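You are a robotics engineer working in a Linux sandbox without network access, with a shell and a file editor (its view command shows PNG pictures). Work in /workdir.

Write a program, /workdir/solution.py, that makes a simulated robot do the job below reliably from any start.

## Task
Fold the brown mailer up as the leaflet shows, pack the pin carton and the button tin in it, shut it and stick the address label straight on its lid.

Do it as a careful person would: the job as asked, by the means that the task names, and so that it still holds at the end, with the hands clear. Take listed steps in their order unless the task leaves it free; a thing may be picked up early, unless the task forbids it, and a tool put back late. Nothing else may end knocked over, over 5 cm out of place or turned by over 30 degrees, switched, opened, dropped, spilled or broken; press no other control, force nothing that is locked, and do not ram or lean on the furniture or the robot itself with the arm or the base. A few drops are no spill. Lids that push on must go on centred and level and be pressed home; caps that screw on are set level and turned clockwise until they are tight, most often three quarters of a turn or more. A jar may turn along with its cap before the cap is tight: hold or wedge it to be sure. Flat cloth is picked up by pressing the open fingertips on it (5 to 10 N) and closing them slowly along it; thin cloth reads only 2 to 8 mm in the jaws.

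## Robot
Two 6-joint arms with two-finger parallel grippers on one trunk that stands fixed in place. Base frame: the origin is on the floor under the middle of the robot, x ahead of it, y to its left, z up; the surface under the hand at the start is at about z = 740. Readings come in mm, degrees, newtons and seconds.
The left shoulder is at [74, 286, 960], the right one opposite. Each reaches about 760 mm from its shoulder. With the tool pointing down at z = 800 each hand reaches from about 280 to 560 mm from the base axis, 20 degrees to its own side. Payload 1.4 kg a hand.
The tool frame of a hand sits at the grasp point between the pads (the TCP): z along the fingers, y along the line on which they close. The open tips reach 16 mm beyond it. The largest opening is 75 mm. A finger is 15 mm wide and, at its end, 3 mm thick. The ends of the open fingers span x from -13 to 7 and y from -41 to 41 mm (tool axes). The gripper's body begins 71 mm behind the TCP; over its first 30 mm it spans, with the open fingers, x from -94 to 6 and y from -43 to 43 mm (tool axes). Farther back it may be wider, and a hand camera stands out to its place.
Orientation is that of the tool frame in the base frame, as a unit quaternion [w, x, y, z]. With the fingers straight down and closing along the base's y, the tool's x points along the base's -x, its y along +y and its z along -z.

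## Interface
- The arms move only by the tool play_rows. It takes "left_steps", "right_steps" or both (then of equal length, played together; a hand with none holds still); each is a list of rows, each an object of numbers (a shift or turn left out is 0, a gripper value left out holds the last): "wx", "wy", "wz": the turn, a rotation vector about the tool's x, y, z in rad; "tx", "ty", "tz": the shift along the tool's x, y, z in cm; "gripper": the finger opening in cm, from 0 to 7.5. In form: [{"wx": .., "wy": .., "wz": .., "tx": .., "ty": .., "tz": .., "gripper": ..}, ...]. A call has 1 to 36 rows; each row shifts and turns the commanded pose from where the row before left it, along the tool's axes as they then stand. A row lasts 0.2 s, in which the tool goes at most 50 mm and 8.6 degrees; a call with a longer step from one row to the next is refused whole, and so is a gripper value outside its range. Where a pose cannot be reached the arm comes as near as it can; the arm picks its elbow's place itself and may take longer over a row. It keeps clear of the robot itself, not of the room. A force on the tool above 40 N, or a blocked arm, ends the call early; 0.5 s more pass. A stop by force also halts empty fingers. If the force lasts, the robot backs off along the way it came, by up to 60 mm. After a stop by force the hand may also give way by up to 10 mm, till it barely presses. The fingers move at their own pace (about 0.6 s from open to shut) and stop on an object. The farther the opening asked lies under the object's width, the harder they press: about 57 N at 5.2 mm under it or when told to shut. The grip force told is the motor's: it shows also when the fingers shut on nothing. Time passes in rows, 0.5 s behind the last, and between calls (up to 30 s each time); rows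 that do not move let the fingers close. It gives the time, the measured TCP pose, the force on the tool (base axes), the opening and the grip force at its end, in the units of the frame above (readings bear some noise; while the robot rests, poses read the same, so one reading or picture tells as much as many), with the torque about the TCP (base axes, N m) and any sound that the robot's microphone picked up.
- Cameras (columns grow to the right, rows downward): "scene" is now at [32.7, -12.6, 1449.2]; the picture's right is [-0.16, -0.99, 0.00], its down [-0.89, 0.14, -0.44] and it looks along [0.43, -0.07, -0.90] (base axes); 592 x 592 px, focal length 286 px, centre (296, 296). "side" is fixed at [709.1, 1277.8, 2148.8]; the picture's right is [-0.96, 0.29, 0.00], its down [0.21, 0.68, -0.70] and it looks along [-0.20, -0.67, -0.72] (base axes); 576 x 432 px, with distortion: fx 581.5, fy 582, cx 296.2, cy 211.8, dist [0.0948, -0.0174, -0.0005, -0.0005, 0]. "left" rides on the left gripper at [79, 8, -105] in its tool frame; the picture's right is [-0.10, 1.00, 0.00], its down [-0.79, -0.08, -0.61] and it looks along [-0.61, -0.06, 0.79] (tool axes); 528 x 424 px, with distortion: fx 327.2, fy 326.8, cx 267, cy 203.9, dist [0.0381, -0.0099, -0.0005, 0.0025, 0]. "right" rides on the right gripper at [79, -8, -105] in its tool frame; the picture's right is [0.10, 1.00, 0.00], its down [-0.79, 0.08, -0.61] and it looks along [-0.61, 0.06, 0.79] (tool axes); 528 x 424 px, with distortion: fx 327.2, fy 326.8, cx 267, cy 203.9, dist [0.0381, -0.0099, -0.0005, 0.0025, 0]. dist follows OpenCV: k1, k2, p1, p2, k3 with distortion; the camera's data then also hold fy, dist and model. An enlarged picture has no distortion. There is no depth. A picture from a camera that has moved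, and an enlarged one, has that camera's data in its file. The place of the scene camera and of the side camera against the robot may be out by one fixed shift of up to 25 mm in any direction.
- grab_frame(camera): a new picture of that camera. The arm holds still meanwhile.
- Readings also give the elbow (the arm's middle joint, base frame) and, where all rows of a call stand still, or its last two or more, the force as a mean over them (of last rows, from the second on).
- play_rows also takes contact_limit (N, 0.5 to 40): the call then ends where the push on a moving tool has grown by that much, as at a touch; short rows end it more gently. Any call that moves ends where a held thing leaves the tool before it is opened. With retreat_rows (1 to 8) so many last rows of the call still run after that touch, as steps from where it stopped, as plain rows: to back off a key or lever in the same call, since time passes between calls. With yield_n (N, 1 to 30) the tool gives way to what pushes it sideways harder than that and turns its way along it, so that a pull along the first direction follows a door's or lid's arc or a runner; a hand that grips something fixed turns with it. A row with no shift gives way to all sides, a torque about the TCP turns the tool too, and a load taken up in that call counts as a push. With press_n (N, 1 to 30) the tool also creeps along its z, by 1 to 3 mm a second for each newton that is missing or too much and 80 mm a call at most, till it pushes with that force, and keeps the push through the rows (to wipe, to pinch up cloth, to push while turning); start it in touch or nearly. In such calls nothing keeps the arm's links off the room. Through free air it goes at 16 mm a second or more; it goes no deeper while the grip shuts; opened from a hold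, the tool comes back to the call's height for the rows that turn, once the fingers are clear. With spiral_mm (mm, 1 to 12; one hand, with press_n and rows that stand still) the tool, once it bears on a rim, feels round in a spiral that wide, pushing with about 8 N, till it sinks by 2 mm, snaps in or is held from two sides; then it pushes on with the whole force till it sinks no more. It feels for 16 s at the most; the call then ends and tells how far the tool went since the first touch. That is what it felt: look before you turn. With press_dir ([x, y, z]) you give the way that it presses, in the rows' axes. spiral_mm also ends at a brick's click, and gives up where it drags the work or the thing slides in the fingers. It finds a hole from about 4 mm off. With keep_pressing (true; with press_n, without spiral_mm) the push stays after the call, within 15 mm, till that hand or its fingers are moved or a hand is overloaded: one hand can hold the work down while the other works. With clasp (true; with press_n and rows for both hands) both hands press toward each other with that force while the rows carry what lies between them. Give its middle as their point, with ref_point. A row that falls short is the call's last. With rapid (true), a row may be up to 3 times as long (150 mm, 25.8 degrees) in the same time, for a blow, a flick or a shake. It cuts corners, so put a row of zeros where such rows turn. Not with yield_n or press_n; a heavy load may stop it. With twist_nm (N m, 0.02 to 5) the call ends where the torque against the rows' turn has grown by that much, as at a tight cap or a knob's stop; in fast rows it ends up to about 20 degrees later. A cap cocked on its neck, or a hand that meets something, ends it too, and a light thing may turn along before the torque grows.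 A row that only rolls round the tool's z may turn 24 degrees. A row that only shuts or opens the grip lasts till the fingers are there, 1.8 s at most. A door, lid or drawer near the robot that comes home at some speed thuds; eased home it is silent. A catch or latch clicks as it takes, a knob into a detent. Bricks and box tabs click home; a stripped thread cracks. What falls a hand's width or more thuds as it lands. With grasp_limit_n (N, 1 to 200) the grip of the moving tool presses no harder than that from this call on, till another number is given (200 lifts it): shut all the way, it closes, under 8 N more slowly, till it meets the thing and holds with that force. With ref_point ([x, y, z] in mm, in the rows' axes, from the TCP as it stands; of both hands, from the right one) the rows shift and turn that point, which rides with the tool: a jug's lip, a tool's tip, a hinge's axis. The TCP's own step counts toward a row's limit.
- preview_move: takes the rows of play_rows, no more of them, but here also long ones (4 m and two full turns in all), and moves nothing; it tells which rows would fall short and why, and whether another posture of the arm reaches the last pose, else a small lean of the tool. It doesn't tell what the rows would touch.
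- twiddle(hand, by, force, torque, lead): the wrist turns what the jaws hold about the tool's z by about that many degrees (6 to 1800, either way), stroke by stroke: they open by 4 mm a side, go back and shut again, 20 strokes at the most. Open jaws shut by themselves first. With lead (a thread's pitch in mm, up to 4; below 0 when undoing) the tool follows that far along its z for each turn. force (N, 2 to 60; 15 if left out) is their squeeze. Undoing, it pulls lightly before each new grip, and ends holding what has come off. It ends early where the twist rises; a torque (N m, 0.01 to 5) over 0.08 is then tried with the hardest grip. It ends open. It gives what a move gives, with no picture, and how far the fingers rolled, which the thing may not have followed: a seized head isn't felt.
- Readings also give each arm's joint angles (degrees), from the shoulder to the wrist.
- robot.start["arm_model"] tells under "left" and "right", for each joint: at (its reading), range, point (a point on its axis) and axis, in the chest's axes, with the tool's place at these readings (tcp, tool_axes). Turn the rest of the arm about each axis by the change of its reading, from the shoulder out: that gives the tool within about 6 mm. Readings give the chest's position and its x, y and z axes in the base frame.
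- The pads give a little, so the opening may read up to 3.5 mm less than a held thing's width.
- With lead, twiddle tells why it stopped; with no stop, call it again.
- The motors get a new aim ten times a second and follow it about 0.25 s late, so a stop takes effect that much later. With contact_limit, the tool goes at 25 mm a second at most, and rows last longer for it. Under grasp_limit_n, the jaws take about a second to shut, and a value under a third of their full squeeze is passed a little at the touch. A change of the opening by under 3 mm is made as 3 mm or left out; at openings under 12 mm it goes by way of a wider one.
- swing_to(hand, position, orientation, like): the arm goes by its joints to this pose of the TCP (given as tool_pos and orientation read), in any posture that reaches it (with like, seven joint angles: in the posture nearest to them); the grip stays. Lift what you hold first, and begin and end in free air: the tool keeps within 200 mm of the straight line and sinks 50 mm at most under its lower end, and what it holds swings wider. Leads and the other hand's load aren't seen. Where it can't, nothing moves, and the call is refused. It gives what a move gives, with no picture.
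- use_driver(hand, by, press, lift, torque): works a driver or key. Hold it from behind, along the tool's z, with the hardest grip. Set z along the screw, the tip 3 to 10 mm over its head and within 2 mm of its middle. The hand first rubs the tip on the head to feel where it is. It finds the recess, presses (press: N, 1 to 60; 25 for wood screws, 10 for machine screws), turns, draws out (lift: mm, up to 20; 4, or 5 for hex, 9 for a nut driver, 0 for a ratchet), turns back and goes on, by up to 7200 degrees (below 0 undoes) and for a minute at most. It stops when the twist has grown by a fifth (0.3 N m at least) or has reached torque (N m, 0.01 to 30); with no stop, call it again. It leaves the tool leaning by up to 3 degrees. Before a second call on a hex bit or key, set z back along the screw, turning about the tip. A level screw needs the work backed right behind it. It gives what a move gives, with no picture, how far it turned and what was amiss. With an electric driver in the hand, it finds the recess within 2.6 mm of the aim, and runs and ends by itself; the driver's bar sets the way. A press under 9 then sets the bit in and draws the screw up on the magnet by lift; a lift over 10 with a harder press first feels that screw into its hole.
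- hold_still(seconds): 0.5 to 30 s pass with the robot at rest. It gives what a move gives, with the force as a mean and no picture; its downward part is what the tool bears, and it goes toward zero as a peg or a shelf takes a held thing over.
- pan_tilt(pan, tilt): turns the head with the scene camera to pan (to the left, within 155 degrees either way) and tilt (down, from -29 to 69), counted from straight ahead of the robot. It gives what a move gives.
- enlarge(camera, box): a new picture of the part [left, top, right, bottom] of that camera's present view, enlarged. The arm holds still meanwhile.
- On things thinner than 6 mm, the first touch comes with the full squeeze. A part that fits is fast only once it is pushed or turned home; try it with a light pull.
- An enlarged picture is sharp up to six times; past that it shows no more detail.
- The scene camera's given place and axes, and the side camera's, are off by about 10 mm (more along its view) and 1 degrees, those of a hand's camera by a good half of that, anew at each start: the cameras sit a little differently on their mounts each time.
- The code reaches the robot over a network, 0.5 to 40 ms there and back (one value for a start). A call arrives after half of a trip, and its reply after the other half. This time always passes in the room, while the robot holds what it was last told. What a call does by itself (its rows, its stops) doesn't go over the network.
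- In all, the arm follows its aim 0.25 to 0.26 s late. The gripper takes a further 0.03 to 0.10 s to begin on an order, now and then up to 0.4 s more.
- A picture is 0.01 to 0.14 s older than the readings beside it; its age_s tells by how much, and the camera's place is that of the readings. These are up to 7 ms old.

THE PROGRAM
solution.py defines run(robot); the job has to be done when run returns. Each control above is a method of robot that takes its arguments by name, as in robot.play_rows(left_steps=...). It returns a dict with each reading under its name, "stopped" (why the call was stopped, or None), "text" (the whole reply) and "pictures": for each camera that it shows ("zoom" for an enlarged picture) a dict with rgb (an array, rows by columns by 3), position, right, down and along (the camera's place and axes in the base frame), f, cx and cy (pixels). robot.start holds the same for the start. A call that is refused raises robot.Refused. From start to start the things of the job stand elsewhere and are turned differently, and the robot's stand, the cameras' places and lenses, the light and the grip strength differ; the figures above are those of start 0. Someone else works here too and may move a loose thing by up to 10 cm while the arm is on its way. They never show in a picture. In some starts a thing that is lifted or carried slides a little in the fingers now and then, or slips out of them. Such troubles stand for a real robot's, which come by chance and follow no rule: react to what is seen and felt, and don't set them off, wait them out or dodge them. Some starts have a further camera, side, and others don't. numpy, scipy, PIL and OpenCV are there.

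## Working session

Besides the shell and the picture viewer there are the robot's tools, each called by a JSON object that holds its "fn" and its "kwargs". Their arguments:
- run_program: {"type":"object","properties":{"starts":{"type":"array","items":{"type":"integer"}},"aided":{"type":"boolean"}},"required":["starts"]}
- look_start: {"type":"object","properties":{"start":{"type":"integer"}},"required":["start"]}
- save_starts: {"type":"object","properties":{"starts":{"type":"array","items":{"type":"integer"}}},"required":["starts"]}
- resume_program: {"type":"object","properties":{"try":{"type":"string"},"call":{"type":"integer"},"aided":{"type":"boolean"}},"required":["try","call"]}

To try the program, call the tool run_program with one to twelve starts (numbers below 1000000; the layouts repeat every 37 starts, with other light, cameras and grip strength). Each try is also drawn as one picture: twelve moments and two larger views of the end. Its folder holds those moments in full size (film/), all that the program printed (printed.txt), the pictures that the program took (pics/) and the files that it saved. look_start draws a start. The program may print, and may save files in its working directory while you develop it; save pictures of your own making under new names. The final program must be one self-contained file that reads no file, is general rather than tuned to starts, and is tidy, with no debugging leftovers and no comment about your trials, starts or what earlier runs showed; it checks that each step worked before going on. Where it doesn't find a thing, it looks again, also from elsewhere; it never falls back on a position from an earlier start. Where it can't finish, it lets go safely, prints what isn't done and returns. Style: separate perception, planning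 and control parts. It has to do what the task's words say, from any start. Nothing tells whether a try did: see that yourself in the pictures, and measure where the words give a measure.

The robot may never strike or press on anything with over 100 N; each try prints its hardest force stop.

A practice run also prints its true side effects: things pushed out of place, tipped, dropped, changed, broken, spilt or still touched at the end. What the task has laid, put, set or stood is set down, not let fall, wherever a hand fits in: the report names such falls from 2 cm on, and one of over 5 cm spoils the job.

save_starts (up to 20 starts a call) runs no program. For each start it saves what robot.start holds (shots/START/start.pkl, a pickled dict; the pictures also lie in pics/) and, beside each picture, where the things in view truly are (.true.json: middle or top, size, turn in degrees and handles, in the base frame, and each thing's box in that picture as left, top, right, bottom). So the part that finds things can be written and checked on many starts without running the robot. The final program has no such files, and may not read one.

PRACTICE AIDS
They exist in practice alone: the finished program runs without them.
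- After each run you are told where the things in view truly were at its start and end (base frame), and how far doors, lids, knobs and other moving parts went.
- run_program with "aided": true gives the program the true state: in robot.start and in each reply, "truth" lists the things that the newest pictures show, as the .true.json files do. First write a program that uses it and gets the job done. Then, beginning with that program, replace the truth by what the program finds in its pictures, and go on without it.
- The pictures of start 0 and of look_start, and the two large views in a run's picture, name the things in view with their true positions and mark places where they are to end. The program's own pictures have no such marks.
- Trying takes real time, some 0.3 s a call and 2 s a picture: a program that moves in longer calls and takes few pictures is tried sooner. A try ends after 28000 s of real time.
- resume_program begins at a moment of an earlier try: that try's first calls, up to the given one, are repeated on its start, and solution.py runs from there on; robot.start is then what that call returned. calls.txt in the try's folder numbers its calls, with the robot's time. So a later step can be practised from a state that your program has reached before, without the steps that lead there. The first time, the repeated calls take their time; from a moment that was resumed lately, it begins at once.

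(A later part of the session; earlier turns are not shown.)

```bash
cd /workdir && cat src/d_plan.py
```

```text
# =========================================================================== planning: room and reach

Step = namedtuple("Step", "pose opening pace wait squeeze force foot exact shape",
                  defaults=(15, 0, 200, None, TIP, False, None))
Step.__doc__ = """A tool pose, reached at pace (mm a row) and kept for wait (s).

The tool exerts force with its point foot; shape is the mailer as it then is.
"""
Plan = namedtuple("Plan", "arm stroke helper hold")
Option = namedtuple("Option", "arm stroke balls held score")
Lead = namedtuple("Lead", "arm spot poses balls merit")


class Stroke:
    """What one hand does, against the mailer's base: it comes to the first step, works, and leaves."""

    def __init__(self, work, leave, footing=(), touches=(), merit=0):
        self.work, self.leave, self.touches, self.merit = work, leave, touches, merit
        self.steps = work + leave
        self.footing = np.reshape(footing, (-1, 3))
        self.poses = np.array([step.pose for step in self.steps])
        self.openings = np.array([step.opening for step in self.steps], float)
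        self.forces = np.array([0 if step.force is None else norm(step.force) for step in self.steps])

    @cached_property
    def swept(self):
        """Points above the table through which those corners of the mailer go that the stroke moves."""
        corners = np.array([step.shape.own_corners for step in self.work if step.shape] or [np.zeros((1, 3))])
        return corners[(corners[..., 2] > 20) & (norm(corners - corners[0]) > 10)]

    def room(self, balls, mailer):
        """Least room between an arm's balls at each step and those panels that they are not to touch."""
        shapes, least, touched = [step.shape or mailer for step in self.steps], 500, among(self.touches)
        for shape in set(shapes):
            room = shape.distances(balls[[each is shape for each in shapes]]) - Arm.RADII[:balls.shape[1]]
            room[touched | shape.flat, :, Arm.FINGERS] = least
            least = min(least, room.min())
        return least

    def folds_into(self, balls):
        """Whether the stroke takes a panel to where the other arm stands."""
        return any((step.shape.distances(balls) - Arm.RADII)[:, Arm.BEHIND_HAND].min() < 1 for step in self.work if step.shape)


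def roomy(strokes, mailer, least=2):
    """Those strokes in which the hand keeps clear of the mailer; more room is a merit."""
    kept = []
    for stroke in strokes:
        room = stroke.room(Arm.hand_balls(stroke.poses, stroke.openings), mailer)
        if room >= least:
            stroke.merit += 2 * min(room, 10) + min(room, 22)
            kept.append(stroke)
    return kept


def clearance(balls, solids):
    """For each row of an arm's balls, the room between them and the nearest solid."""
    return np.min([(solid.distance(balls) - Arm.RADII).min(1) for solid in solids], 0)


def apart(balls, others, part=Arm.WHOLE):
    """For each row of an arm's balls, the room between them and the other arm."""
    balls, others, radii = balls[..., part, :], others[..., part, :], Arm.RADII[part]
    squares = (balls ** 2).sum(-1)[..., None] + (others ** 2).sum(-1)[..., None, :] - 2 * balls @ others.swapaxes(-1, -2)
    return (np.sqrt(np.abs(squares)) - radii[:, None] - radii).min((-1, -2))


def height(balls, part):
    return (balls[:, part, 2] - Arm.RADII[part]).min(1) - TABLE


def sweep(arm, start, end, mm=40, degrees=7):
    """Rows of a straight move in joint space."""
    T = linkage(np.linspace(start, end, 21), arm.side)[0]
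    far, angle = gap(T[:-1], T[1:])
    count = int(max(1, np.ceil(20 * max(far.max() / mm, angle.max() / degrees))))
    return np.linspace(start, end, count + 1)[1:]


def akin(places, place, mm):
    """Which places of the mailer lie within so many mm of a place, and within a quarter as many degrees."""
    return (norm((places - place)[:, :2]) < mm) & (abs(wrap(places[:, 2] - place[2])) < mm / 4)


def open_route(lengths, is_open):
    """The legs of the shortest route from node 0 to node 1; only legs that come into question are tested."""
    tested = set()
    for _ in range(600):
        cost, before = dijkstra(lengths, indices=1, return_predecessors=True)
        if not np.isfinite(cost[0]):
            break
        legs = [(0, before[0])]
        while legs[-1][1] != 1:
            legs.append((legs[-1][1], before[legs[-1][1]]))
        for a, b in legs:
            if (a, b) not in tested and not is_open(a, b):
                lengths[a, b] = lengths[b, a] = 0
                break
            tested.add((a, b))
        else:
            return legs
    return None


class Planner:
    """Chooses hands, strokes, ways through free air, and places for the mailer."""

    HANDY = np.array([430, 0, -90])  # the place of the mailer that suits both hands best

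    def __init__(self, world, arms):
        self.world, self.arms = world, arms
        self.random = np.random.default_rng(0)
        self.busy = set()  # the arms that hold or press on something
        self.whim = 0  # how much merit may be given up for doing a thing in another way
        self.shunned = []  # places to which the hands have failed to slide the mailer

    def other(self, arm):
        return next(each for each in self.arms if each is not arm)

    def nearest(self, point):
        return min(self.arms, key=lambda arm: norm(arm.shoulder - point))

    def room(self, balls, spare=(), force=0):
        """Room of an arm's balls from the robot's body, from the arm itself and from the things beside the mailer.

        For each newton of force the arm is aimed a millimetre off, and the robot keeps that aim clear of its body.
        """
        things = [solid for name, solid in self.world.things.items() if name not in spare]
        own = norm(balls[:, Arm.HAND, None] - balls[:, None, Arm.UPPER]) - Arm.RADII[Arm.HAND, None] - 66
        return np.min([clearance(balls, things) - 6, clearance(balls, BODY) - 3 - force, own.min((1, 2))], 0)

    def path(self, arm, goal, opening, load=None):
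        """Rows that take an arm through free air to the joint readings goal; load holds points of what it carries."""
        others, mailer = self.other(arm).standing, self.world.mailer

        def room(rows):
            balls = arm.balls(rows, opening)
            rooms = [self.room(balls), apart(balls, others) - 10, height(balls, Arm.WHOLE)]
            if mailer:
                rooms.append(clearance(balls, [mailer]))
            if load is not None:
                carried = np.array([apply(T, load) for T in arm.pose_at(rows)])
                rooms += [solid.distance(carried).min(1) for solid in (mailer, *self.world.things.values())]
            return np.array(rooms), balls[:, 0]

        ends, tips = room(np.array([arm.aim, goal]))
        if ends[1, 1] < 0:
            raise Trouble(f"the {self.other(arm).hand} arm is in the way")

        def free(rows, least):
            left, tip = room(rows)
            return (left >= np.minimum(least, (ends[:, None] - 3 + 0.1 * norm(tip[:, None] - tips)).min(2))).all(0)

        if free(sweep(arm, arm.aim, goal, 15, 5), 25).all():
            return sweep(arm, arm.aim, goal)
        for least, count in ((25, 40), (18, 150), (10, 300)):
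            stations = self.stations(arm, goal, count)
            nodes = np.vstack([arm.aim, goal, stations[free(stations, least)]])
            lengths = norm((nodes[:, None] - nodes) * [3, 3, 3, 1.5, 1.5, 1]) ** 1.15 + 0.2
            route = open_route(lengths, lambda a, b: free(sweep(arm, nodes[a], nodes[b], 15, 5), least).all())
            if route:
                return np.vstack([sweep(arm, nodes[a], nodes[b]) for a, b in route])
        raise Trouble(f"no free way for the {arm.hand} arm")

    def stations(self, arm, goal, count):
        """Postures by way of which an arm may go to goal."""
        ends = np.array([arm.aim, goal])
        between_ends = arm.aim + self.random.uniform(0, 1, (count, 1)) * (goal - arm.aim)
        raised = frame(self.random.uniform([-130, -150, 0], [100, 150, 220], (count, 3))) @ arm.pose_at(between_ends)
        withdrawn = [frame(up * EZ) @ T @ frame(-back * EZ) for T in arm.pose_at(ends)
                     for up, back in ((40, 0), (100, 0), (180, 0), (0, 50), (0, 110), (70, 70))]
        rows, slack = arm.reach(np.vstack([raised, withdrawn]))
        nearby = (ends + self.random.normal(0, 0.25, (count // 2, 2, 6))).reshape(-1, 6)
        return np.vstack([rows[slack > 3], np.clip(nearby, LOW + 0.06, HIGH - 0.06), self.parked(arm)])

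    @staticmethod
    def way_out(arm):
        """Rows that draw a hand's fingers out the way they point or, if the arm cannot follow that, more upward."""
        ways = []
        for up, back in ((15, 65), (45, 45), (65, 15), (70, 0)):
            rows, slack = arm.reach(blend(arm.aimed, frame(up * EZ) @ arm.aimed @ frame(-back * EZ), np.arange(1, 8) / 7))
            ways.append(np.vstack([arm.aim, rows[:leading(slack > -1)]]))
        return max(ways, key=len)

    @staticmethod
    def parked(arm):
        return arm.reach(frame([250, 440 * arm.side, 1010], attitude(15 * arm.side)))[0]

    def outlooks(self, arm, point, attitudes, distances):
        """Those postures in free air from which an arm's camera sees a point, and the way from the point to the camera."""
        poses = np.array([looking_at(point, R, distance) for R in attitudes for distance in distances])
        rows, slack = arm.reach(poses)
        balls, mailer = arm.balls(rows, 75), self.world.mailer
        room = np.minimum(self.room(balls), height(balls, Arm.WHOLE) - 70)
        if mailer:
            room = np.minimum(room, clearance(balls, [mailer]))
        if self.other(arm) in self.busy:
            room = np.minimum(room, apart(balls, self.other(arm).standing) - 10)
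        free = (slack > 5) & (room > 35)
        return rows[free], (poses[free] @ arm.mount)[:, :3, 3] - point

    def vantage(self, arm, aside=0):
        """The posture in which an arm's camera overlooks the mailer from the arm's own side."""
        corners = self.world.mailer.corners if self.world.mailer else np.array([[450, 0, TABLE]])
        middle = (corners.min(0) + corners.max(0)) / 2 - np.ptp(corners[:, 2]) / 8 * EZ
        attitudes = [attitude(-arm.side * heading, pitch) for heading in range(0, 111, 10) for pitch in range(5, 46, 5)]
        for share in (0, 0.4, 1):
            rows, ways = self.outlooks(arm, middle + share * ([460, 120 * arm.side, TABLE] - middle), attitudes, (360, 410, 460, 510))
            if len(rows):
                return rows[norm(ways - turn(EZ, -arm.side * (65 + aside)) @ [-330, 0, 350]).argmin()]
        raise Trouble(f"the {arm.hand} camera cannot be brought to overlook the mailer")

    def close_looks(self, arm, point, distances):
        """Postures from which an arm's camera sees a point, and for each how many degrees it looks off the vertical."""
        attitudes = [attitude(bearing(point - arm.shoulder) + heading, pitch, roll)
                     for heading, pitch, roll in product(range(-100, 101, 20), range(-36, 37, 12), range(-30, 31, 15))]
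        rows, ways = self.outlooks(arm, point, attitudes, distances)
        if not len(rows):
            raise Trouble(f"the {arm.hand} camera cannot be brought to look closely")
        return rows, np.degrees(np.arccos(unit(ways)[:, 2]))

    def looks_down(self, arm, point, distances):
        """Two unlike postures from which an arm's camera sees a point from nearly straight above."""
        rows, slants = self.close_looks(arm, point, distances)
        first = rows[(slants + 4 * norm(rows - arm.aim)).argmin()]
        return first, rows[(slants - 12 * norm(rows - first)).argmin()]

    def round_trip(self, arm, point, count):
        """Postures as unlike each other as may be, from which an arm's camera sees a point."""
        rows, slants = self.close_looks(arm, point, (280, 380))
        chosen, rows = [rows[slants.argmin()]], rows[slants < 56]
        while len(chosen) < count:
            chosen.append(rows[norm(rows[:, None] - chosen).min(1).argmax()])
        trip, chosen = [chosen[0]], chosen[1:] + [self.vantage(arm)]
        while chosen:
            trip.append(chosen.pop(norm(chosen - trip[-1]).argmin()))
        return trip

    @staticmethod
    def slack(arm, stroke, bases):
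        """Degrees that an arm keeps from its limits in a stroke, for each frame of the mailer's base."""
        rows, slack = arm.reach(bases[:, None] @ stroke.poses, exact=False)
        jumps = np.abs(np.diff(rows, axis=1)).max((1, 2)) > 1.3
        return np.where(jumps, -1, slack.min(1))

    def try_stroke(self, arm, stroke, base, margin, spare=()):
        """The arm's balls through a stroke, or None if it would run into something."""
        if (self.world.on_table(apply(base, stroke.footing)) < 8 + margin).any():
            return None
        solids = BODY + [solid for name, solid in self.world.things.items() if name not in ITEMS]
        if any((solid.distance(apply(base, stroke.swept)) < 10).any() for solid in solids):
            return None
        balls = arm.balls(arm.reach(base @ stroke.poses, exact=False)[0], stroke.openings)
        if self.room(balls, spare, stroke.forces).min() < 6 + margin or height(balls, Arm.BEHIND_FINGERS).min() < 3:
            return None
        if height(balls, Arm.WHOLE).min() < -5:
            return None
        return balls if stroke.room(apply(inverse(base), balls), self.world.mailer) >= 1 else None

    def choose(self, strokes, holds, bases, margin=0, spare=(), arms=None):
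        """The first of the bases at which one of the strokes can be done, and the best plan for it there.

        The other hand does one of the holds meanwhile, unless that is None.
        """
        def ranked(options, arms=None):
            pairs = list(product(arms or self.arms, options))
            slack = np.array([self.slack(arm, stroke, bases) for arm, stroke in pairs]).reshape(-1, len(bases))
            merit = np.array([stroke.merit + self.random.uniform(0, self.whim) for _, stroke in pairs])[:, None]
            return pairs, np.where(slack > 2.5 + margin / 4, np.minimum(slack, 20) + merit, -np.inf)

        def fitting(pairs, scores, base):
            for i in np.argsort(-scores)[:np.isfinite(scores).sum()]:
                balls = self.try_stroke(*pairs[i], base, margin, spare)
                if balls is not None:
                    yield Option(*pairs[i], balls, balls[len(pairs[i][1].work) - 1], scores[i])

        if not strokes or holds == []:
            return None, None
        pairs, scores = ranked(strokes, arms)
        indices = np.flatnonzero(np.isfinite(scores).any(0))
        bases, scores = bases[indices], scores[:, indices]
        helping, help_scores = ranked(holds) if holds and len(bases) else (None, None)
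        for k, base in enumerate(bases):
            workers = list(islice(fitting(pairs, scores[:, k], base), 24 if holds else 1))
            if workers and not holds:
                return indices[k], Plan(workers[0].arm, workers[0].stroke, None, None)
            helpers = workers and [each for each in fitting(helping, help_scores[:, k], base)
                                   if not workers[0].stroke.folds_into(apply(inverse(base), each.held))]
            plan = helpers and self.team(workers, helpers, 18 + margin / 2)
            if plan:
                return indices[k], plan
        return None, None

    @staticmethod
    def team(workers, helpers, least):
        """The best plan in which a working and a holding arm keep at least so far apart."""
        best, most = None, -np.inf
        held = np.array([each.held for each in helpers])[:, None]
        for worker in workers:
            others = np.flatnonzero([each.arm is not worker.arm for each in helpers])
            for i, rough in zip(others, apart(worker.balls[::2], held[others], Arm.FEW).min(1)):
                score = worker.score + helpers[i].score
                if rough > least and score + min(rough, 40) > most:
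                    room = apart(worker.balls, held[i]).min()
                    if room > least and score + min(room, 40) > most:
                        best, most = Plan(*worker[:2], *helpers[i][:2]), score + min(room, 40)
        return best

    def here(self, strokes, holds=None, **options):
        return self.choose(strokes, holds, self.world.mailer.base[None], **options)[1]

    def slides(self):
        """Places to which the mailer can be slid, what it costs to get there, and the place before each."""
        mailer = self.world.mailer
        axes = [np.arange(250, 620, 20), np.arange(-320, 380, 20), np.arange(0, 360, 10.0)]
        places = np.stack(np.meshgrid(*axes, indexing="ij"), -1)
        index = np.arange(places.size // 3).reshape(places.shape[:3])
        places = places.reshape(-1, 3)
        start = (norm((places - mailer.place)[:, :2]) + abs(wrap(places[:, 2] - mailer.place[2]))).argmin()

        cell, corner = 4, np.array([-100, -800, 0])
        floor = np.stack(np.meshgrid(np.arange(300), np.arange(400), 0, indexing="ij"), -1)[:, :, 0] * cell + corner
        floor = floor + (TABLE + 5) * EZ
        free = np.min([solid.distance(floor) for solid in self.world.things.values()] + [norm(floor[..., :2]) - 60], 0)
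        rim = np.vstack([apply(mailer.folded(name), np.vstack([hull, along_outline(hull, 30, 10)[0]]))
                         for name, hull in HULLS.items()])
        turned = rim @ turn(EZ, axes[2]).transpose(0, 2, 1)
        spots = (places[::len(axes[2]), None, None, :2] + turned[..., :2]).reshape(len(places), -1, 2)
        cells = np.clip(np.round((spots - corner[:2]) / cell).astype(int), 0, [299, 399])
        room = free[cells[..., 0], cells[..., 1]].min(1)
        room = np.minimum(room, np.where(rim[:, 2] > 25, spots[..., 0] - 165, 500).min(1))
        support = np.minimum(self.world.on_table(places), self.world.on_table(spots.mean(1))) - 35
        room = np.minimum(room, support)
        for place in self.shunned:
            room = np.minimum(room, np.where(akin(places, place, 45), 4, 500))
        toll = 1 + (np.maximum(30 - room, 0) / 8) ** 2 + 20 * np.maximum(4 - room, 0)

        sources, targets, costs = [], [], []
        for dx, dy, dyaw in product((-1, 0, 1), repeat=3):
            a = index[max(0, -dx):len(axes[0]) - max(0, dx), max(0, -dy):len(axes[1]) - max(0, dy)].ravel()
            b = np.roll(index, (-dx, -dy, -dyaw), (0, 1, 2)).ravel()[a]
            sources.append(a), targets.append(b)
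            costs.append(norm(np.array([20 * dx, 20 * dy, 20 * dyaw])) * (toll[a] + toll[b]) / 2)
        graph = coo_matrix((np.concatenate(costs), (np.concatenate(sources), np.concatenate(targets))))
        cost, before = dijkstra(graph.tocsr(), indices=start, return_predecessors=True)
        corners = level_frame(places, 0)[:, :2] @ np.c_[HULLS["base"], np.ones(4)].T
        steady = self.world.on_table(corners.transpose(0, 2, 1)).min(1) > 0
        return places, np.where(steady & (room > 10), cost, np.inf), before

    def route(self, strokes, holds=None, away=0, **options):
        """Places through which the mailer is slid, at least so far away, to where one of the strokes can be done."""
        places, cost, before = self.slides()
        cost = cost + 2 * np.hypot(norm(places[:, :2] - self.HANDY[:2]), 6 * wrap(places[:, 2] - self.HANDY[2]))
        cost[akin(places, self.world.mailer.place, away)] = np.inf
        order = np.argsort(cost)[:min(3000, np.isfinite(cost).sum())]
        for margin, first in product((12, 4), range(0, len(order), 200)):
            chunk = order[first:first + 200]
            found, _ = self.choose(strokes, holds, level_frame(places[chunk], TABLE + CARD / 2), margin, **options)
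            if found is not None:
                nodes = [chunk[found]]
                while before[nodes[-1]] >= 0:
                    nodes.append(before[nodes[-1]])
                route = np.vstack([self.world.mailer.place, places[nodes[-2::-1] or nodes]])
                route[:, 2] = np.unwrap(route[:, 2], period=360)
                route[1:-1] = (route[:-2] + 2 * route[1:-1] + route[2:]) / 4
                return route
        return None

    def leads(self, arm, bases):
        """Ways in which a hand's shut fingertips can stay on a spot of the mailer while that goes through some frames.

        Fingers that are pushed at the wrong slant dig in like a chisel, so they have to yield upward all the way.
        """
        (mailer, spots), leads, back = firm_spots(self.world.mailer), [], np.linalg.inv(bases)[:, None]
        for spot, aside, pitch, roll in product(spots, (0, -35, 35, -70, 70), (7, 21, 34), (0, -22, 22)):
            points = bases[:, :3] @ np.r_[spot, 1]
            poses = tool_at(points, attitude(bearing(points - arm.shoulder) + aside, pitch, roll), lowest_corner(pitch))
            rows, slack = arm.reach(poses, exact=False)
            softness = arm.softness(rows, unit(np.gradient(points, axis=0)))
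            count = leading((self.world.on_table(points) > 20) & (slack > 6) & (softness > 0.33))
            for above in (frame(4 * EZ) @ poses, hovering(poses)):
                if count > 1:
                    lifted, slack = arm.reach(above[:count], exact=False)
                    balls = arm.balls(lifted, 0)
                    against = (back[:count, :, :3, :3] @ balls[..., None])[..., 0] + back[:count, :, :3, 3]
                    free = (mailer.distances(against) - Arm.RADII)[~mailer.flat].min((0, 2), initial=50) > 8
                    count = leading(free & (slack > 6) & (self.room(balls, force=12) > 8) & (height(balls, Arm.BEHIND_FINGERS) > 30))
            if count > 1:
                merit = min(softness[:count].min(), 1) + self.random.uniform(0, self.whim / 5)
                leads.append(Lead(arm, spot, poses[:count], arm.balls(rows[:count], 0), merit))
        return leads

    def tow(self, route):
        """How one hand leads the mailer as far as it can along a route, and where that ends."""
        bases, best, score = level_frame(route, TABLE + CARD / 2), (None, None), 2
        for arm, grip in product(self.arms, handles(self.world.mailer, np.ptp(route[:, 2]))):
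            slack = self.slack(arm, grip, bases)
            count = leading([self.try_stroke(arm, grip, base, 0) is not None for base in bases[:leading(slack > 3)]])
            if count > 1 and count + min(slack[:count].min(), 20) / 40 > score:
                score = count + min(slack[:count].min(), 20) / 40
                best = Plan(arm, towing(grip, inverse(bases[0]) @ bases[:count]), None, None), route[count - 1]
        return best

    def drag(self, route):
        """How both hands slide the mailer as far as they can along a route, as a stroke for each, and where that ends."""
        def worth(pair, count):
            return count + min(norm(pair[0].spot - pair[1].spot), 300) / 80 + pair[0].merit + pair[1].merit

        bases, best, score = level_frame(route, TABLE + CARD / 2), None, 0
        pairs = [(pair, min(len(lead.poses) for lead in pair)) for pair in product(*(self.leads(arm, bases) for arm in self.arms))
                 if norm(pair[0].spot - pair[1].spot) > 115]
        for pair, most in sorted(pairs, key=lambda each: -worth(*each)):
            if worth(pair, most) + 0.5 <= score:
                break
            room = apart(pair[0].balls[:most], pair[1].balls[:most])
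            count = leading(room > 35 + self.whim)
            if count > 1 and worth(pair, count) + min(room[:count].min() / 200, 0.5) > score:
                best, score = (pair, count), worth(pair, count) + min(room[:count].min() / 200, 0.5)
        if best is None:
            return None, None
        pair, count = best
        return {lead.arm: dragging(inverse(bases[0]) @ lead.poses[:count]) for lead in pair}, route[count - 1]

    def fetch(self, name):
        """A plan that slides an item to where it is easier to pick up, and the shift that it makes."""
        world, item = self.world, self.world.things[name]
        arm = self.nearest(item.T[:3, 3])
        rim = apply(item.T, np.vstack([item.outline, along_outline(item.outline, 20)[0]]))

        def room(shift):
            points = rim + shift
            rooms = [solid.distance(points).min() for each, solid in world.things.items() if each != name]
            return min(rooms + [world.mailer.distance(points).min(), world.on_table(points.mean(0)) - 10])

        def cost(shift):
            far = norm((item.T[:3, 3] + shift - arm.shoulder)[:2])
            return abs(far - 390) + 0.3 * norm(shift) + 2 * max(0, 50 - room(shift))

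        shifts = [length * turn(EZ, angle)[:, 0] for length in (40, 80, 120, 160) for angle in range(0, 360, 20)]
        for shift in sorted(shifts, key=cost):
            if all(room(shift * share) > min(12, room(0 * shift) - 1) for share in np.linspace(0.1, 1, 10)):
                strokes = item_slides(world.mailer, item, shift)
                for stroke in strokes:
                    rows = arm.reach(world.mailer.base @ stroke.poses, exact=False)[0]
                    stroke.merit = 60 * min(arm.softness(rows, np.tile(unit(shift), (len(rows), 1))).min(), 0.8)
                plan = self.here(strokes, spare=[name], arms=[arm])
                if plan:
                    return plan, shift
        raise Trouble(f"the {name} is out of reach")
```

```bash
cd /workdir && sed -n 1,200p src/e_strokes.py
```

```text
# =========================================================================== planning: the strokes

# Where along its crease, and how far out, a flat flap has a free edge.
EDGES = {"front": list(product((-65, -35, 35, 65), [57.6])), "back": [(-102, 55.5), (102, 55.5)]}
# Where along its crease and how far out a raised flap can be pinched, with the hand's heading and pitch.
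EAR_GRIPS = [(x, 38, heading, pitch) for x, heading in ((-124, 0), (124, 180)) for pitch in (46, 50, 53)]
GRIPS = {"front": [(x, 32 + pitch / 5, heading, pitch) for x, heading, pitch in product((-52, -30, 0, 30, 52), (0, 180), (0, 22, 35, 45))] + EAR_GRIPS,
         "back": list(product((-112, 112), [122], (0, 180), (10, 28, 45))),
         **dict.fromkeys(("innerL", "innerR"), list(product((-22, 0, 22), [32], (0, 180), (0, 15, 30, 45, 58))))}


def sprung_back(degrees):
    """What a crease keeps of a fold at which it was held for some seconds."""
    return max(0, 0.62 * (degrees - 14))


def lowest_corner(pitch, y=0.0):
    """Point of a fingertip that touches first."""
    return TIP + [np.clip(pitch, -6.5, 6.5), y, 0]


def over_flap(degrees, radius, x=0.0):
    """Point of a crease's frame that lies on the flap when it is folded that far."""
    return np.array([x, radius * cosd(degrees), radius * sind(degrees)])


def presses(mailer, within, force=18):
    """Ways to hold the mailer down with the fingertips; it turns the less the nearer to its middle they are."""
    spots = mirrored([(50, -15), (50, 15), (128, -25), (128, 0), (128, 25), (180, 0)]) + [(0, y) for y in (-70, 0, 80, 150)]
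    blank, strokes = Mailer(mailer.place), []
    for (x, y), heading, pitch in product(spots, range(0, 360, 20), (8, 22, 36)):
        R, tip = attitude(heading, pitch), lowest_corner(pitch)
        if abs(x) < within and blank.distances(np.array([x, y, 0]))[mailer.flat].min() <= 0:
            def at(z, pace, back=0):
                return Step(tool_at(np.array([x, y, z]) - back * R[:, 2], R, tip), 0, pace, shape=mailer)
            above, on = at(25, 25, 50), at(1, 5)
            strokes.append(Stroke([above, at(14, 20), on, on._replace(force=-force * EZ, foot=tip)],
                                  [on, at(12, 8), above], [x, y, 0], (), -np.hypot(x, y) / 3))
    return roomy(strokes, mailer, 6)


def side_grips(mailer, held=None):
    """Ways to hold the mailer by a finished side wall, in another shape if that is given."""
    strokes, held = [], held or mailer
    for (letter, x), heading, pitch in product((("L", -89.9), ("R", 89.9)), (90, -90), (0, 15, 28, 40)):
        if mailer.side_is_home(letter) and mailer["tuck"] < 25:
            R = attitude(heading, pitch)
            above, on = (tool_at(np.array([x, -10, 34]) - back * R[:, 2], R) for back in (85, 0))
            tipped = held.folded("base") @ on
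            foot = apply(inverse(tipped), [93.3 * np.sign(held["heel"]), 0, 0])
            strokes.append(Stroke([Step(above, 36), Step(on, 36, exact=True), Step(on, 0, wait=0.2),
                                   Step(tipped, 0, force=-4 * EZ, foot=foot, shape=held)],
                                  [Step(on, 0), Step(on, 36, wait=0.2), Step(above, 36)], (), side_panels(letter), 10))
    return roomy(strokes, mailer)


def rim_presses(mailer):
    """Ways to hold the mailer down by the top of a side wall, clear of the lid's wings."""
    strokes = []
    for (letter, x), heading, pitch, lean in product((("L", -89), ("R", 89)), (90, -90), (0, 15, 30, 42), (17, 23)):
        R = turn(EY, lean * np.sign(x)) @ attitude(heading, pitch)
        above, near, on = (Step(tool_at(np.array([x, -18, z]) - back * R[:, 2], R, lowest_corner(pitch)), 0)
                           for z, back in ((70, 60), (66, 0), (60, 0)))
        work = [above, near._replace(exact=True), on._replace(pace=3), on._replace(pace=5, force=-10 * EZ)]
        strokes.append(Stroke(work, [on._replace(pace=5), near, above], [x, -18, 0], side_panels(letter), -lean))
    return roomy(strokes, mailer.but(lid=60), 1)


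def with_holds(mailer, strokes, within=150):
    """The strokes, and the ways in which the other hand can hold the mailer without meeting what they fold."""
    def room(step, shape):
        balls, moved = Arm.hand_balls(step.pose[None], step.opening)[0], gap(shape.frames, mailer.frames)[1] > 0.01
        return np.min(shape.distances(balls)[moved] - Arm.RADII[:len(balls)], initial=500)

    shapes = {step.shape for stroke in strokes[:1] for step in stroke.steps if step.shape}
    holds = side_grips(mailer) + presses(mailer, within)
    return strokes, [hold for hold in holds if all(room(hold.work[-1], shape) > 8 for shape in shapes)]


def firm_spots(mailer):
    """What there is of the mailer for a hand that presses on it to keep clear of, and the points that can be pressed on."""
    if mailer["lid"] > 85:
        return Mailer(mailer.place), np.array(list(product((-64, 64), (-30, 30), [59])))
    low = [name for letter in "LR" if mailer.slope("inner" + letter) < 16 for name in side_panels(letter)[:3]]
    mailer = mailer.but(**dict.fromkeys(low, 0))
    half = [(62, 0), (122, 0), (182, 0), (115, -80), (115, 80), (45, -80), (45, 100), (100, 170), (40, 235)]
    spots = np.c_[mirrored(half), np.ones(2 * len(half))]
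    return mailer, spots[mailer.distances(spots)[mailer.flat].min(0) < 2]


def hovering(poses):
    return frame(25 * EZ) @ poses @ frame(-50 * EZ)


def dragging(poses, force=9):
    """The stroke of one of two hands that slide the mailer; all but the last three steps of its leave are the slide."""
    def at(pose, pull=0):
        return Step(pose, 0, 5 + 6 * np.any(pull), force=force * (TABLE_FRICTION * pull - EZ), foot=lowest_corner(90))
    pulls = unit(np.gradient(poses[:, :3] @ np.r_[TIP, 1], axis=0))
    work = [Step(hovering(poses[0]), 0), Step(frame(14 * EZ) @ poses[0], 0, 20), Step(poses[0], 0, 5), at(poses[0])]
    slide = [at(pose, pull) for pose, pull in zip(poses, pulls)] + [at(poses[-1])]
    return Stroke(work, slide + [Step(frame(6 * EZ) @ poses[-1], 0, 8), Step(hovering(poses[-1]), 0, 25)])


def lid_holds(mailer):
    """Ways to hold the shut mailer under two fingertips."""
    strokes = []
    for heading, pitch in product(range(0, 360, 20), (7, 22, 36)):
        above, near, on = (Step(tool_at(z * EZ, attitude(heading, pitch), lowest_corner(pitch)), 64, pace)
                           for z, pace in ((115, 15), (68, 15), (58, 4)))
        strokes.append(Stroke([above, near, on, on._replace(force=-7 * EZ)], [on, above], (), ["lid"]))
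    return strokes


def handles(mailer, degrees):
    """Ways in which one hand can take hold of the mailer to move it, and to turn it by so many degrees."""
    if mailer["lid"] > 85:
        return lid_holds(mailer) if degrees < 6 else []
    return wall_holds(mailer, mailer.but(front=max(mailer["front"], 86))) if mailer["front"] > 60 else []


def towing(grip, moves):
    """The stroke of a hand that takes hold of the mailer and leads it through some moves."""
    held = grip.work[-1]._replace(pace=10)
    poses = moves @ held.pose
    if held.opening:
        pulls = TABLE_FRICTION * norm(held.force) * unit(np.gradient(poses[:, :3, 3], axis=0))
        tow = [held._replace(pose=pose, force=held.force + pull) for pose, pull in zip(poses, pulls)]
    else:
        tow = [held._replace(pose=frame(1.5 * EZ) @ pose, force=None) for pose in poses]
    return Stroke(grip.work + tow, [step._replace(pose=moves[-1] @ step.pose) for step in grip.leave])


def lifts(mailer, name, tops=(58, 50, 42, 34)):
    """Ways to raise a low flap: one fingertip stands at its crease, the other takes its edge, and the hand rolls."""
    C, now = mailer.crease(name), max(mailer[name], 0)
    if name == "back":
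        tops = [min(68, 74 - now)]  # with a low back wall the lid's weight would tip the mailer
    else:
        tops = [top for top in tops if sprung_back(now + top) > now + 3]
    strokes = []
    for (x, length), heading, pitch, top in product(EDGES[name], (0, 180), (0, 10, 18), tops):
        span, inner = length * cosd(now) + 2, -cosd(heading) / 2
        if name == "back" and x * inner > 0:
            x += np.sign(x) * 0.6 * now  # a finger widens upward, and must not meet the lid

        def at(roll, z, opening, y=-3):
            R = turn(EX, roll) @ attitude(heading, pitch)
            return C @ tool_at(np.array([x, y, z]), R, lowest_corner(pitch, inner * opening))

        def rolled(roll, press, squeeze, wait=0, share=1):
            return Step(at(roll, 1.4, span), span - 12, 6, wait, squeeze, -press * C[:3, :3] @ [0, 0.1, 1],
                        lowest_corner(pitch, inner * span * share), shape=mailer.but(**{name: now + roll + 3}))
        wide, loose, kept = span + 9, min(75, span + 16), mailer.but(**{name: sprung_back(now + top + 4)})
        work = [Step(at(-2.8, 60, wide, -6), wide), Step(at(-2.8, 6, wide, -6), wide, 20, exact=True),
                Step(at(-2.8, 1, wide, -6), wide, 3), rolled(-2.8, 20, 14, 0, 0.7)._replace(opening=wide),
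                rolled(-2.8, 20, 14, 0.6, 0.7), rolled(0, 18, 14), rolled(3, 17, 14), rolled(min(top - 5, 28), 17, 14),
                rolled((top + min(top, 28)) / 2, 17, 8), rolled(top, 16, 8, 7)]
        rest = max(0, kept[name] - now - 3)
        leave = [rolled(rest, 12, 8), rolled(rest, 4, 200, 0.6)._replace(opening=loose, pose=at(rest, 1.4, loose)),
                 Step(at(rest, 25, loose), loose, 8, shape=kept), Step(at(0, 75, loose), loose, 20, shape=kept)]
        if name == "back":  # a pat on the side wall, in case the mailer has tipped onto its lid
            leave += [Step(at(0, z, 0, -40), 0, pace, shape=kept) for z, pace in ((70, 20), (0, 9), (10, 4), (70, 20))]
        strokes.append(Stroke(work, leave, apply(C, [x, -3, 0]), hanging_on(name), top - pitch / 2))
    return roomy(strokes, mailer)


def front_folds(mailer, tops=(59, 52, 45)):
    """Ways to fold the half raised front wall over: upright fingers shut on it, and the hand rolls."""
    C, strokes = mailer.crease("front"), []
    for x, heading, pitch, top in product((-60, -25, 25, 60), (0, 180), (0, 12, 24), tops):
        def at(roll, z, opening, y=0, **options):
            tip = lowest_corner(pitch, -cosd(heading) * opening / 2)
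            return Step(C @ frame(x * EX, turn(EX, roll)) @ tool_at(np.array([0, y, z]), attitude(heading, pitch), tip), opening, **options)

        def rolled(roll, **options):
            press = np.interp(roll, [0, 45, 59], [1, 3, 7])
            return at(roll, 15, 0, force=-press * EZ, shape=mailer.but(front=90 + roll), **options)
        wide, kept = min(75, 58 * cosd(mailer["front"]) + 24), mailer.but(front=sprung_back(90 + top))
        work = [at(0, 75, wide, -10), at(0, 15, wide, -10, exact=True), at(0, 15, 0, pace=3, wait=0.4, shape=mailer.but(front=90)),
                rolled(top / 2), rolled(top, wait=9)]
        leave = [rolled(top / 2), rolled(0), at(0, 15, 34, -8, shape=kept, wait=0.4), at(0, 75, 34, -8, shape=kept)]
        strokes.append(Stroke(work, leave, apply(C, [x, -3, 0]), hanging_on("front"), 2 * top - pitch / 4))
    return roomy(strokes, mailer)


def pats(mailer):
    """Ways to set the base of a mailer that has tipped onto its lid down again."""
    level, strokes = mailer.but(rear=0), []
    for x, heading, pitch in product((-175, 175), range(0, 360, 30), (8, 25)):
        high, low = (Step(tool_at(np.array([x, 12, z]), attitude(heading, pitch), lowest_corner(pitch)), 0, 8, shape=level) for z in (75, 0))
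        strokes.append(Stroke([high, low._replace(wait=1.5)], [high], [x, 12, 0]))
    return roomy(strokes, mailer, 6)


def gripped(mailer, name):
    """The mailer once a flap is between shut fingers, which cannot lie as low as the flap can."""
    return mailer.but(**{name: mailer[name] + max(0, 33 - mailer.slope(name))})
```

```bash
cd /workdir && grep -n "LABEL_GRIPS" src/*.py && sed -n '/^LABEL_GRIPS/,$p' src/e_strokes.py; cat src/c_track.py | sed -n '/^def fit_thing/,$p'
```

```text
src/e_strokes.py:556:LABEL_GRIPS = list(product(range(-50, 51, 10), (1, -1)))  # degrees off the label's length, and which finger is on top
src/h_job.py:238:                     for grip in LABEL_GRIPS}
LABEL_GRIPS = list(product(range(-50, 51, 10), (1, -1)))  # degrees off the label's length, and which finger is on top


def label_grip(along, up, dip, swing, flip):
    """Tool frame, against the flat label, that holds its near end dipping towards the far end."""
    return tool_at(np.array([18 * sind(swing), along, up]), turn(EX, -dip) @ turn(EZ, swing) @ np.c_[flip * EX, -flip * EZ, EY])


def peeled(length, dip, *grip):
    """Tool frame at which so much of the label is off what it sticks to."""
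    return label_grip(LABEL[1] / 2 - LABEL_FREE + length * (1 - cosd(dip)), length * sind(dip), dip, *grip)


def label_picks(mailer, label, grip):
    """Ways to lift the end of the label that stands out of its feeder, to shut on it, and to peel it off."""
    strokes, T = [], inverse(mailer.base) @ label
    for dip in (20, 32, 44, 54, 62):
        def at(length, opening, back=0, **options):
            return Step(T @ peeled(length, dip, *grip) @ frame(-back * EZ), opening, **options)
        work = [at(0, 30, 45), at(0, 30, 18, exact=True), at(0, 30, pace=5, exact=True),
                at(11, 26, pace=3), at(17, 12, pace=2, wait=0.4), at(17, 0, wait=1.2)]
        strokes.append(Stroke(work, [at(length, 0, pace=4) for length in (80, 110)], merit=-abs(dip - 35) / 2))
    return strokes


def label_seat(mailer):
    """Frame of the label on the lid, as on the leaflet."""
    return mailer.folded("lid") @ frame([20, 165.5, -CARD / 2], turn(EX, 180))


def label_lays(mailer, grip, merit):
    """Ways to roll the label onto the lid from its far end on."""
    strokes = []
    for dip in (24, 32, 40, 48, 56):
        def at(pose, opening=0, shift=(0, 0, 0), **options):
            return Step(label_seat(mailer) @ frame(shift) @ pose @ frame(-grip[1] * opening / 2 * EY), opening, **options)
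        first = label_grip(LABEL[1] / 2 - LABEL_FREE * cosd(dip + 6), LABEL_FREE * sind(dip + 6), dip, *grip)
        work = [at(first, shift=40 * EZ), at(first, shift=7 * EZ, exact=True), at(first, pace=2)]
        work += [at(peeled(length, dip, *grip), pace=4) for length in (60, 35, 14)]
        leave = [at(peeled(14, dip, *grip), 14, (0, -back, up), pace=pace, wait=wait)
                 for back, up, pace, wait in ((0, 0, 2, 0.8), (24, 0, 2, 0), (50, 30, 8, 0))]
        strokes.append(Stroke(work, leave, (), ["lid"], merit - dip / 2 - abs(grip[0]) / 2))
    return strokes


def squaring(mailer, label):
    """The move that brings the far edge of a label that is held over the lid level, and square above its place."""
    seat, end = mailer.base @ label_seat(mailer), LABEL[1] / 2 * EY
    shift = (apply(seat, end) - apply(label, end)) * [1, 1, 0]
    return twist_about(apply(label, end), np.r_[np.cross(label[:3, 0], seat[:3, 0]), shift])


def label_dabs(mailer, spots):
    """Ways to press the label on at some spots, one after the other."""
    strokes = []
    for heading, pitch in product(range(0, 360, 20), (15, 30, 45)):
        def at(spot, up, **options):
            pose = tool_at(apply(label_seat(mailer), [*spot, up]), attitude(heading, pitch), lowest_corner(pitch))
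            return Step(pose, 0, 6, **options)
        work = [at(spots[0], 50)]
        for spot in spots:
            work += [at(spot, 8), at(spot, 0), at(spot, 0, force=-7 * EZ, wait=0.2), at(spot, 0), at(spot, 8)]
        strokes.append(Stroke(work[:-2], work[-2:] + [at(spots[-1], 50)], (), ["lid"]))
    return strokes
def fit_thing(views, name, T, spreads):
    """The frame near T at which the views show a thing, and the share of its outline that it fills there.

    spreads tells how unsure T is: degrees about its axes, then mm along them.
    """
    outline, half = rectangle(*ITEMS.get(name, LABEL)), (name in ITEMS) * ITEM_HEIGHT / 2 * EZ
    corners, spreads = np.vstack([outline - half, outline + half]), np.r_[np.radians(spreads[:3]), spreads[3:]]
    freedoms = np.diag(spreads)[spreads > 0]
    likenesses, areas = [row_sums(view, likeness(view, name)) for view in views], [row_sums(view, 1) for view in views]

    def total(images, values):
        points = apply(T @ small_frame(values @ freedoms), corners)
        return sum(sum_within(view, sums, points) * (view.depth(T[:3, 3]) / view.f) ** 2 for view, sums in zip(views, images))

    values = np.zeros(len(freedoms))
    for size in (1, -0.3):
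        simplex = values + size * np.eye(len(values) + 1)[:, 1:]
        values = minimize(lambda each: 12 * each @ each - total(likenesses, each), values, method="Nelder-Mead",
                          options=dict(initial_simplex=simplex, xatol=0.01, fatol=0.5)).x
    return T @ small_frame(values @ freedoms), (1 + total(likenesses, values) / (total(areas, values) + 100)) / 2
```

```bash
cd /workdir && cat dev/lib.py; cat mk.sh; cat exp/s1.py
```

```text
import sys,pickle,re,glob,json,time
for _f in sorted(glob.glob('/workdir/src/*.py')): exec(compile(open(_f).read(),_f,'exec'))
np.set_printoptions(suppress=True,linewidth=200,precision=1,legacy="1.25")
def layout(i):
    o={}
    for f in glob.glob(f'/workdir/shots/{i}/pics/*.true.json'):
        d=json.load(open(f)); d=d if isinstance(d,list) else d.get('things',d)
        for t in d: o[t['name']]=t
    return o
def shot(i): return pickle.load(open(f'/workdir/shots/{i}/start.pkl','rb'))
def offline(i,edge=300,leaf=760):
    st=shot(i);tr=layout(i);W=World()
    for n in ('pin carton','button tin'):
        if n in tr: t=tr[n]; W.things[n]=Prism(level_frame([*t['centre'][:2],t['yaw']],748.5),rectangle(*t['size'][:2]),17)
    if 'address label' in tr: t=tr['address label']; W.things['feeder']=Prism(level_frame([*t['centre'][:2],t['yaw']],777.5)@frame([0,28,0]),rectangle(120,143),75)
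    W.things['leaflet']=Prism(frame([leaf+30,30,880]),rectangle(60,420),280)
    W.edge=np.array([1,0,-float(edge)]); b=tr['brown mailer']; W.mailer=Mailer([*b['centre'][:2],b['yaw']])
    return W,Planner(W,[Arm(st,h) for h in HANDS])
def settle_plan(W,P,ways,say=True):
    for k in range(8):
        t=time.time();s,h=ways(W.mailer);p=P.here(s,h)
        if p:
            if say: print(' ok',p.arm.hand,p.stroke.poses[0][:3,2],p.stroke.poses[0][:3,3],W.mailer.place,'hold' if p.hold else '',p.hold.poses[2][:3,3] if p.hold else '',round(time.time()-t,1))
            return p
        p,pl=P.shift(s,h)
        if say: print('   drag',p.arm.hand,pl,'lift' if (pl==W.mailer.place).all() else 'press' if p.stroke.work[-1].force is not None else 'grip',round(time.time()-t,1))
        W.mailer=(p.stroke.leave[-1].shape or W.mailer).but(pl)
    raise Trouble('drags')
def selfcheck(st,m):
    out=[]
    for s,p in zip(st.steps,Arm.hand_balls(st.poses,st.openings)):
        R=Arm.RADII[:len(p)]; sh=s.shape or m
        d=sh.distances(p)-R; d[among(st.touches)|sh.flat,:34]=999; a,b=np.unravel_index(d.argmin(),d.shape)
        out.append(f"{d.min():.0f}:{list(PANELS)[a]}/{b}")
    return ' '.join(out)
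def reachmap(P,S,arm=1,rs=range(300,640,40),step=15):
    a=P.arms[arm]; print('yaw-bearing ',' '.join(f'{y:4d}' for y in range(-180,180,step)))
    for r in rs:
        b=-30*a.side; pl=np.array([[a.shoulder[0]+r*cosd(b),a.shoulder[1]+r*sind(b),y+b] for y in range(-180,180,step)])
        sl=np.max([P.slack(a,st,level_frame(pl,741.4)) for st in S],0); print(f'{r:11d} ',' '.join(f'{s:4.0f}' if s>2.5 else '   .' for s in sl))
def load_ck(run,n):
    import io,zlib,base64
    class U(pickle.Unpickler):
        def persistent_load(s,k): return globals().get(k)
    g={}; exec(open(f'/workdir/runs/{run}/ck{n}.txt').read(),g)
    return U(io.BytesIO(zlib.decompress(base64.b64decode(g['STATE'])))).load()[0]
def placemap(P,S,H=None,xs=(380,440,500,560),ys=(-80,0,80),step=20,margin=0):
    th=P.world.things; P.world.things={}; e=P.world.edge; P.world.edge=np.array([1,0,-320.])
    print('     yaw ',' '.join(f'{y:4d}' for y in range(-180,180,step)))
    for x in xs:
        for y in ys:
            out=[]
            for yaw in range(-180,180,step):
                p=P.choose(S,H,level_frame([[x,y,yaw]],741.4),margin)[1]
                out.append('   '+(p.arm.hand[0] if p else '.'))
            print(f'{x:4d} {y:4d}',' '.join(out))
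    P.world.things=th; P.world.edge=e
def chk(P,S,H=None): p=P.here(S,H); print(len(S),H and len(H),P.here(S) is not None,p and (p.arm.hand,p.stroke.poses[2][:3,2]),p and p.hold and p.hold.poses[2][:3,2:].T.ravel()); return p
def pairs(P,S,H):
    b=P.world.mailer.base
    def fit(X): return [(a,s,P.try_stroke(a,s,b,0)) for a in P.arms for s in X if P.slack(a,s,b[None])[0]>2.5 and P.try_stroke(a,s,b,0) is not None]
    out=[]
    for (a,s,B),(h,t,O) in product(fit(S),fit(H)):
        if a is not h:
            D=norm(B[:,:,None]-O[len(t.work)-1])-Arm.RADII[:,None]-Arm.RADII
            out.append((D.min().round(),np.unravel_index(D.argmin(),D.shape),a.hand,s.poses[2][:3,2],t.poses[2][:3,2:].T.ravel()))
    for o in sorted(out,key=lambda o:-o[0])[:4]: print(o)
def pm(P,S,H=None,xs=(400,440,480),ys=(-60,0,60),tag=''):
    W=P.world; print(tag,len(S),H and len(H)); th,e=W.things,W.edge; W.things=World().things; W.things['leaflet']=W.things['leaflet'].at(frame([1300,0,890])); W.edge=np.array([1,0,-320.])
    for x in xs:
        print(x,' | '.join(''.join((lambda p:(p.arm.hand[0] if p else '.'))(P.choose(S,H,level_frame([[x,y,yaw]],741.4),4)[1]).translate(str.maketrans('lr.','LR_') if yaw==-90 else {}) for yaw in range(-170,0,10)) for y in ys))
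    W.things,W.edge=th,e
def load_views(path):
    d=pickle.load(open(path if path[0]=='/' else f'/workdir/runs/{path}.pkl','rb')); V=[]
    for e in d['views']:
        v=View({**e['p'],'rgb':cv2.imdecode(e['png'],1)},e['T'],[np.pad(b,((0,60-len(b)),(0,0)),'edge') for b in e['balls']],e['balance']); v.tag=e['tag']; V.append(v)
    return V,d
def draw(v,m=None,w=None,text='',polys=()):
    im=np.clip(v.colours*1.2,0,255).astype('u1')[...,::-1].copy(); im[v.free==0,0]=160; k=(w or im.shape[1])/im.shape[1]; im=cv2.resize(im,None,fx=k,fy=k,interpolation=cv2.INTER_AREA if k<1 else cv2.INTER_CUBIC)
    if m is not None:
        E=visible_edges(v,panel_frames(m))
        for p_,b in zip(E.pixels,E.bare): cv2.circle(im,tuple((((p_+.5)*k-.5)*8).astype(int)),6,(0,0,255) if b else (255,255,0),-1,cv2.LINE_AA,3)
    for P in polys: cv2.polylines(im,[(((v.project(P)+.5)*k-.5)*8).astype('i4')],True,(0,255,255),1,cv2.LINE_AA,3)
    cv2.putText(im,text or getattr(v,'tag',''),(3,14),0,.5,(0,255,255),1); return im
def sheet(ims,cols,out='/tmp/m.png'):
    H=max(i.shape[0] for i in ims); W=max(i.shape[1] for i in ims); M=np.zeros((-(-len(ims)//cols)*H,cols*W,3),'u1')
    for k,i in enumerate(ims): M[k//cols*H:,k%cols*W:][:i.shape[0],:i.shape[1]]=i
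    cv2.imwrite(out,M)
def offline(i):
    st=shot(i);tr=layout(i);W=World(); A=[Arm(st,h) for h in HANDS]; V=[]; b=tr['brown mailer']; W.mailer=m=Mailer([*b['centre'][:2],b['yaw']])
    for c,p in st['pictures'].items():
        if c in HANDS: continue
        v=View(p,camera_frame(p),[a.balls(a.q,75)[0] for a in A])
        for a in A: v.cover(np.linspace(*linkage(a.q,a.side)[1][1:3],5),np.full(5,75.)); v.cover(a.balls(a.q,75)[0,52:57],np.full(5,70.))
        m2,sh=locate([v],m,60,0); v.T=m.base@inverse(m2.base)@v.T; V.append(v)
    W.edge=find_table_edge(V[:1]); W.things['leaflet']=find_leaflet(V)
    for n in ('pin carton','button tin'):
        if n in tr: t=tr[n]; W.things[n]=Prism(level_frame([*t['centre'][:2],t['yaw']],748.5),rectangle(*t['size'][:2]),17)
    if 'address label' in tr: t=tr['address label']; W.label=level_frame([*t['centre'][:2],t['yaw']],815); W.things['feeder']=Prism(W.label@frame([0,28,-37.5]),rectangle(120,143),75)
    return W,Planner(W,A)
def topview(W,ms=(),text=''):
    im=np.zeros((200,300,3),'u1'); f=lambda P:(np.c_[(675-P[:,1])/4.5,(930-P[:,0])/4.5]*8).astype('i4')
    im[:int((930+W.edge[2])/4.5)]=(40,70,40)
    for n,s in W.things.items():
        if s: cv2.fillPoly(im,[f(apply(s.T,s.outline-(110*EZ if n=='leaflet' else 0)))],(200,200,200),8,3)
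    for m,c in zip(ms,[(60,120,190),(0,255,255),(255,255,0),(255,0,255)]*9):
        for n in PANELS: cv2.polylines(im,[f(apply(m.base@m.folded(n),HULLS[n]))],True,c,1,8,3)
    cv2.putText(im,text,(3,14),0,.5,(0,255,255),1); return im
class Log:
    def __init__(s,run):
        s.dir=sorted(glob.glob(f'/workdir/runs/{run}*'))[0]; s.__dict__.update(pickle.load(open(s.dir+'/log.pkl','rb'))); s.files=sorted(glob.glob(s.dir+'/pics/*zoom.png'),key=lambda f:int(f.split('/')[-1].split('_')[0]))
    def view(s,i):
        e=s.views[i]; v=View({**e['p'],'rgb':cv2.imread(f"{s.dir}/v{e['k']}.jpg")[...,::-1]},e['T'],[np.pad(b,((0,60-len(b)),(0,0)),'edge') for b in e['balls']],e['balance']); v.tag=str(i); return v
    def m(s,k,w='true'): p,f=s.looks[k][w]; return Mailer(p,**f)
#!/bin/bash
# mk.sh exp/file [run call]...
cd /workdir; f=$1; shift; { cat src/*.py dev/h.py
while [ $# -gt 0 ]; do cat runs/$1/ck$2.txt; echo "STATES[$(awk -v n=$2 '$1==n{print $2}' runs/$1/calls.txt)]=STATE"; shift 2; done; cat $f; } > solution.py; python3 -m py_compile solution.py
QUIET=True
def main(j,spy): whole(j,spy)
```

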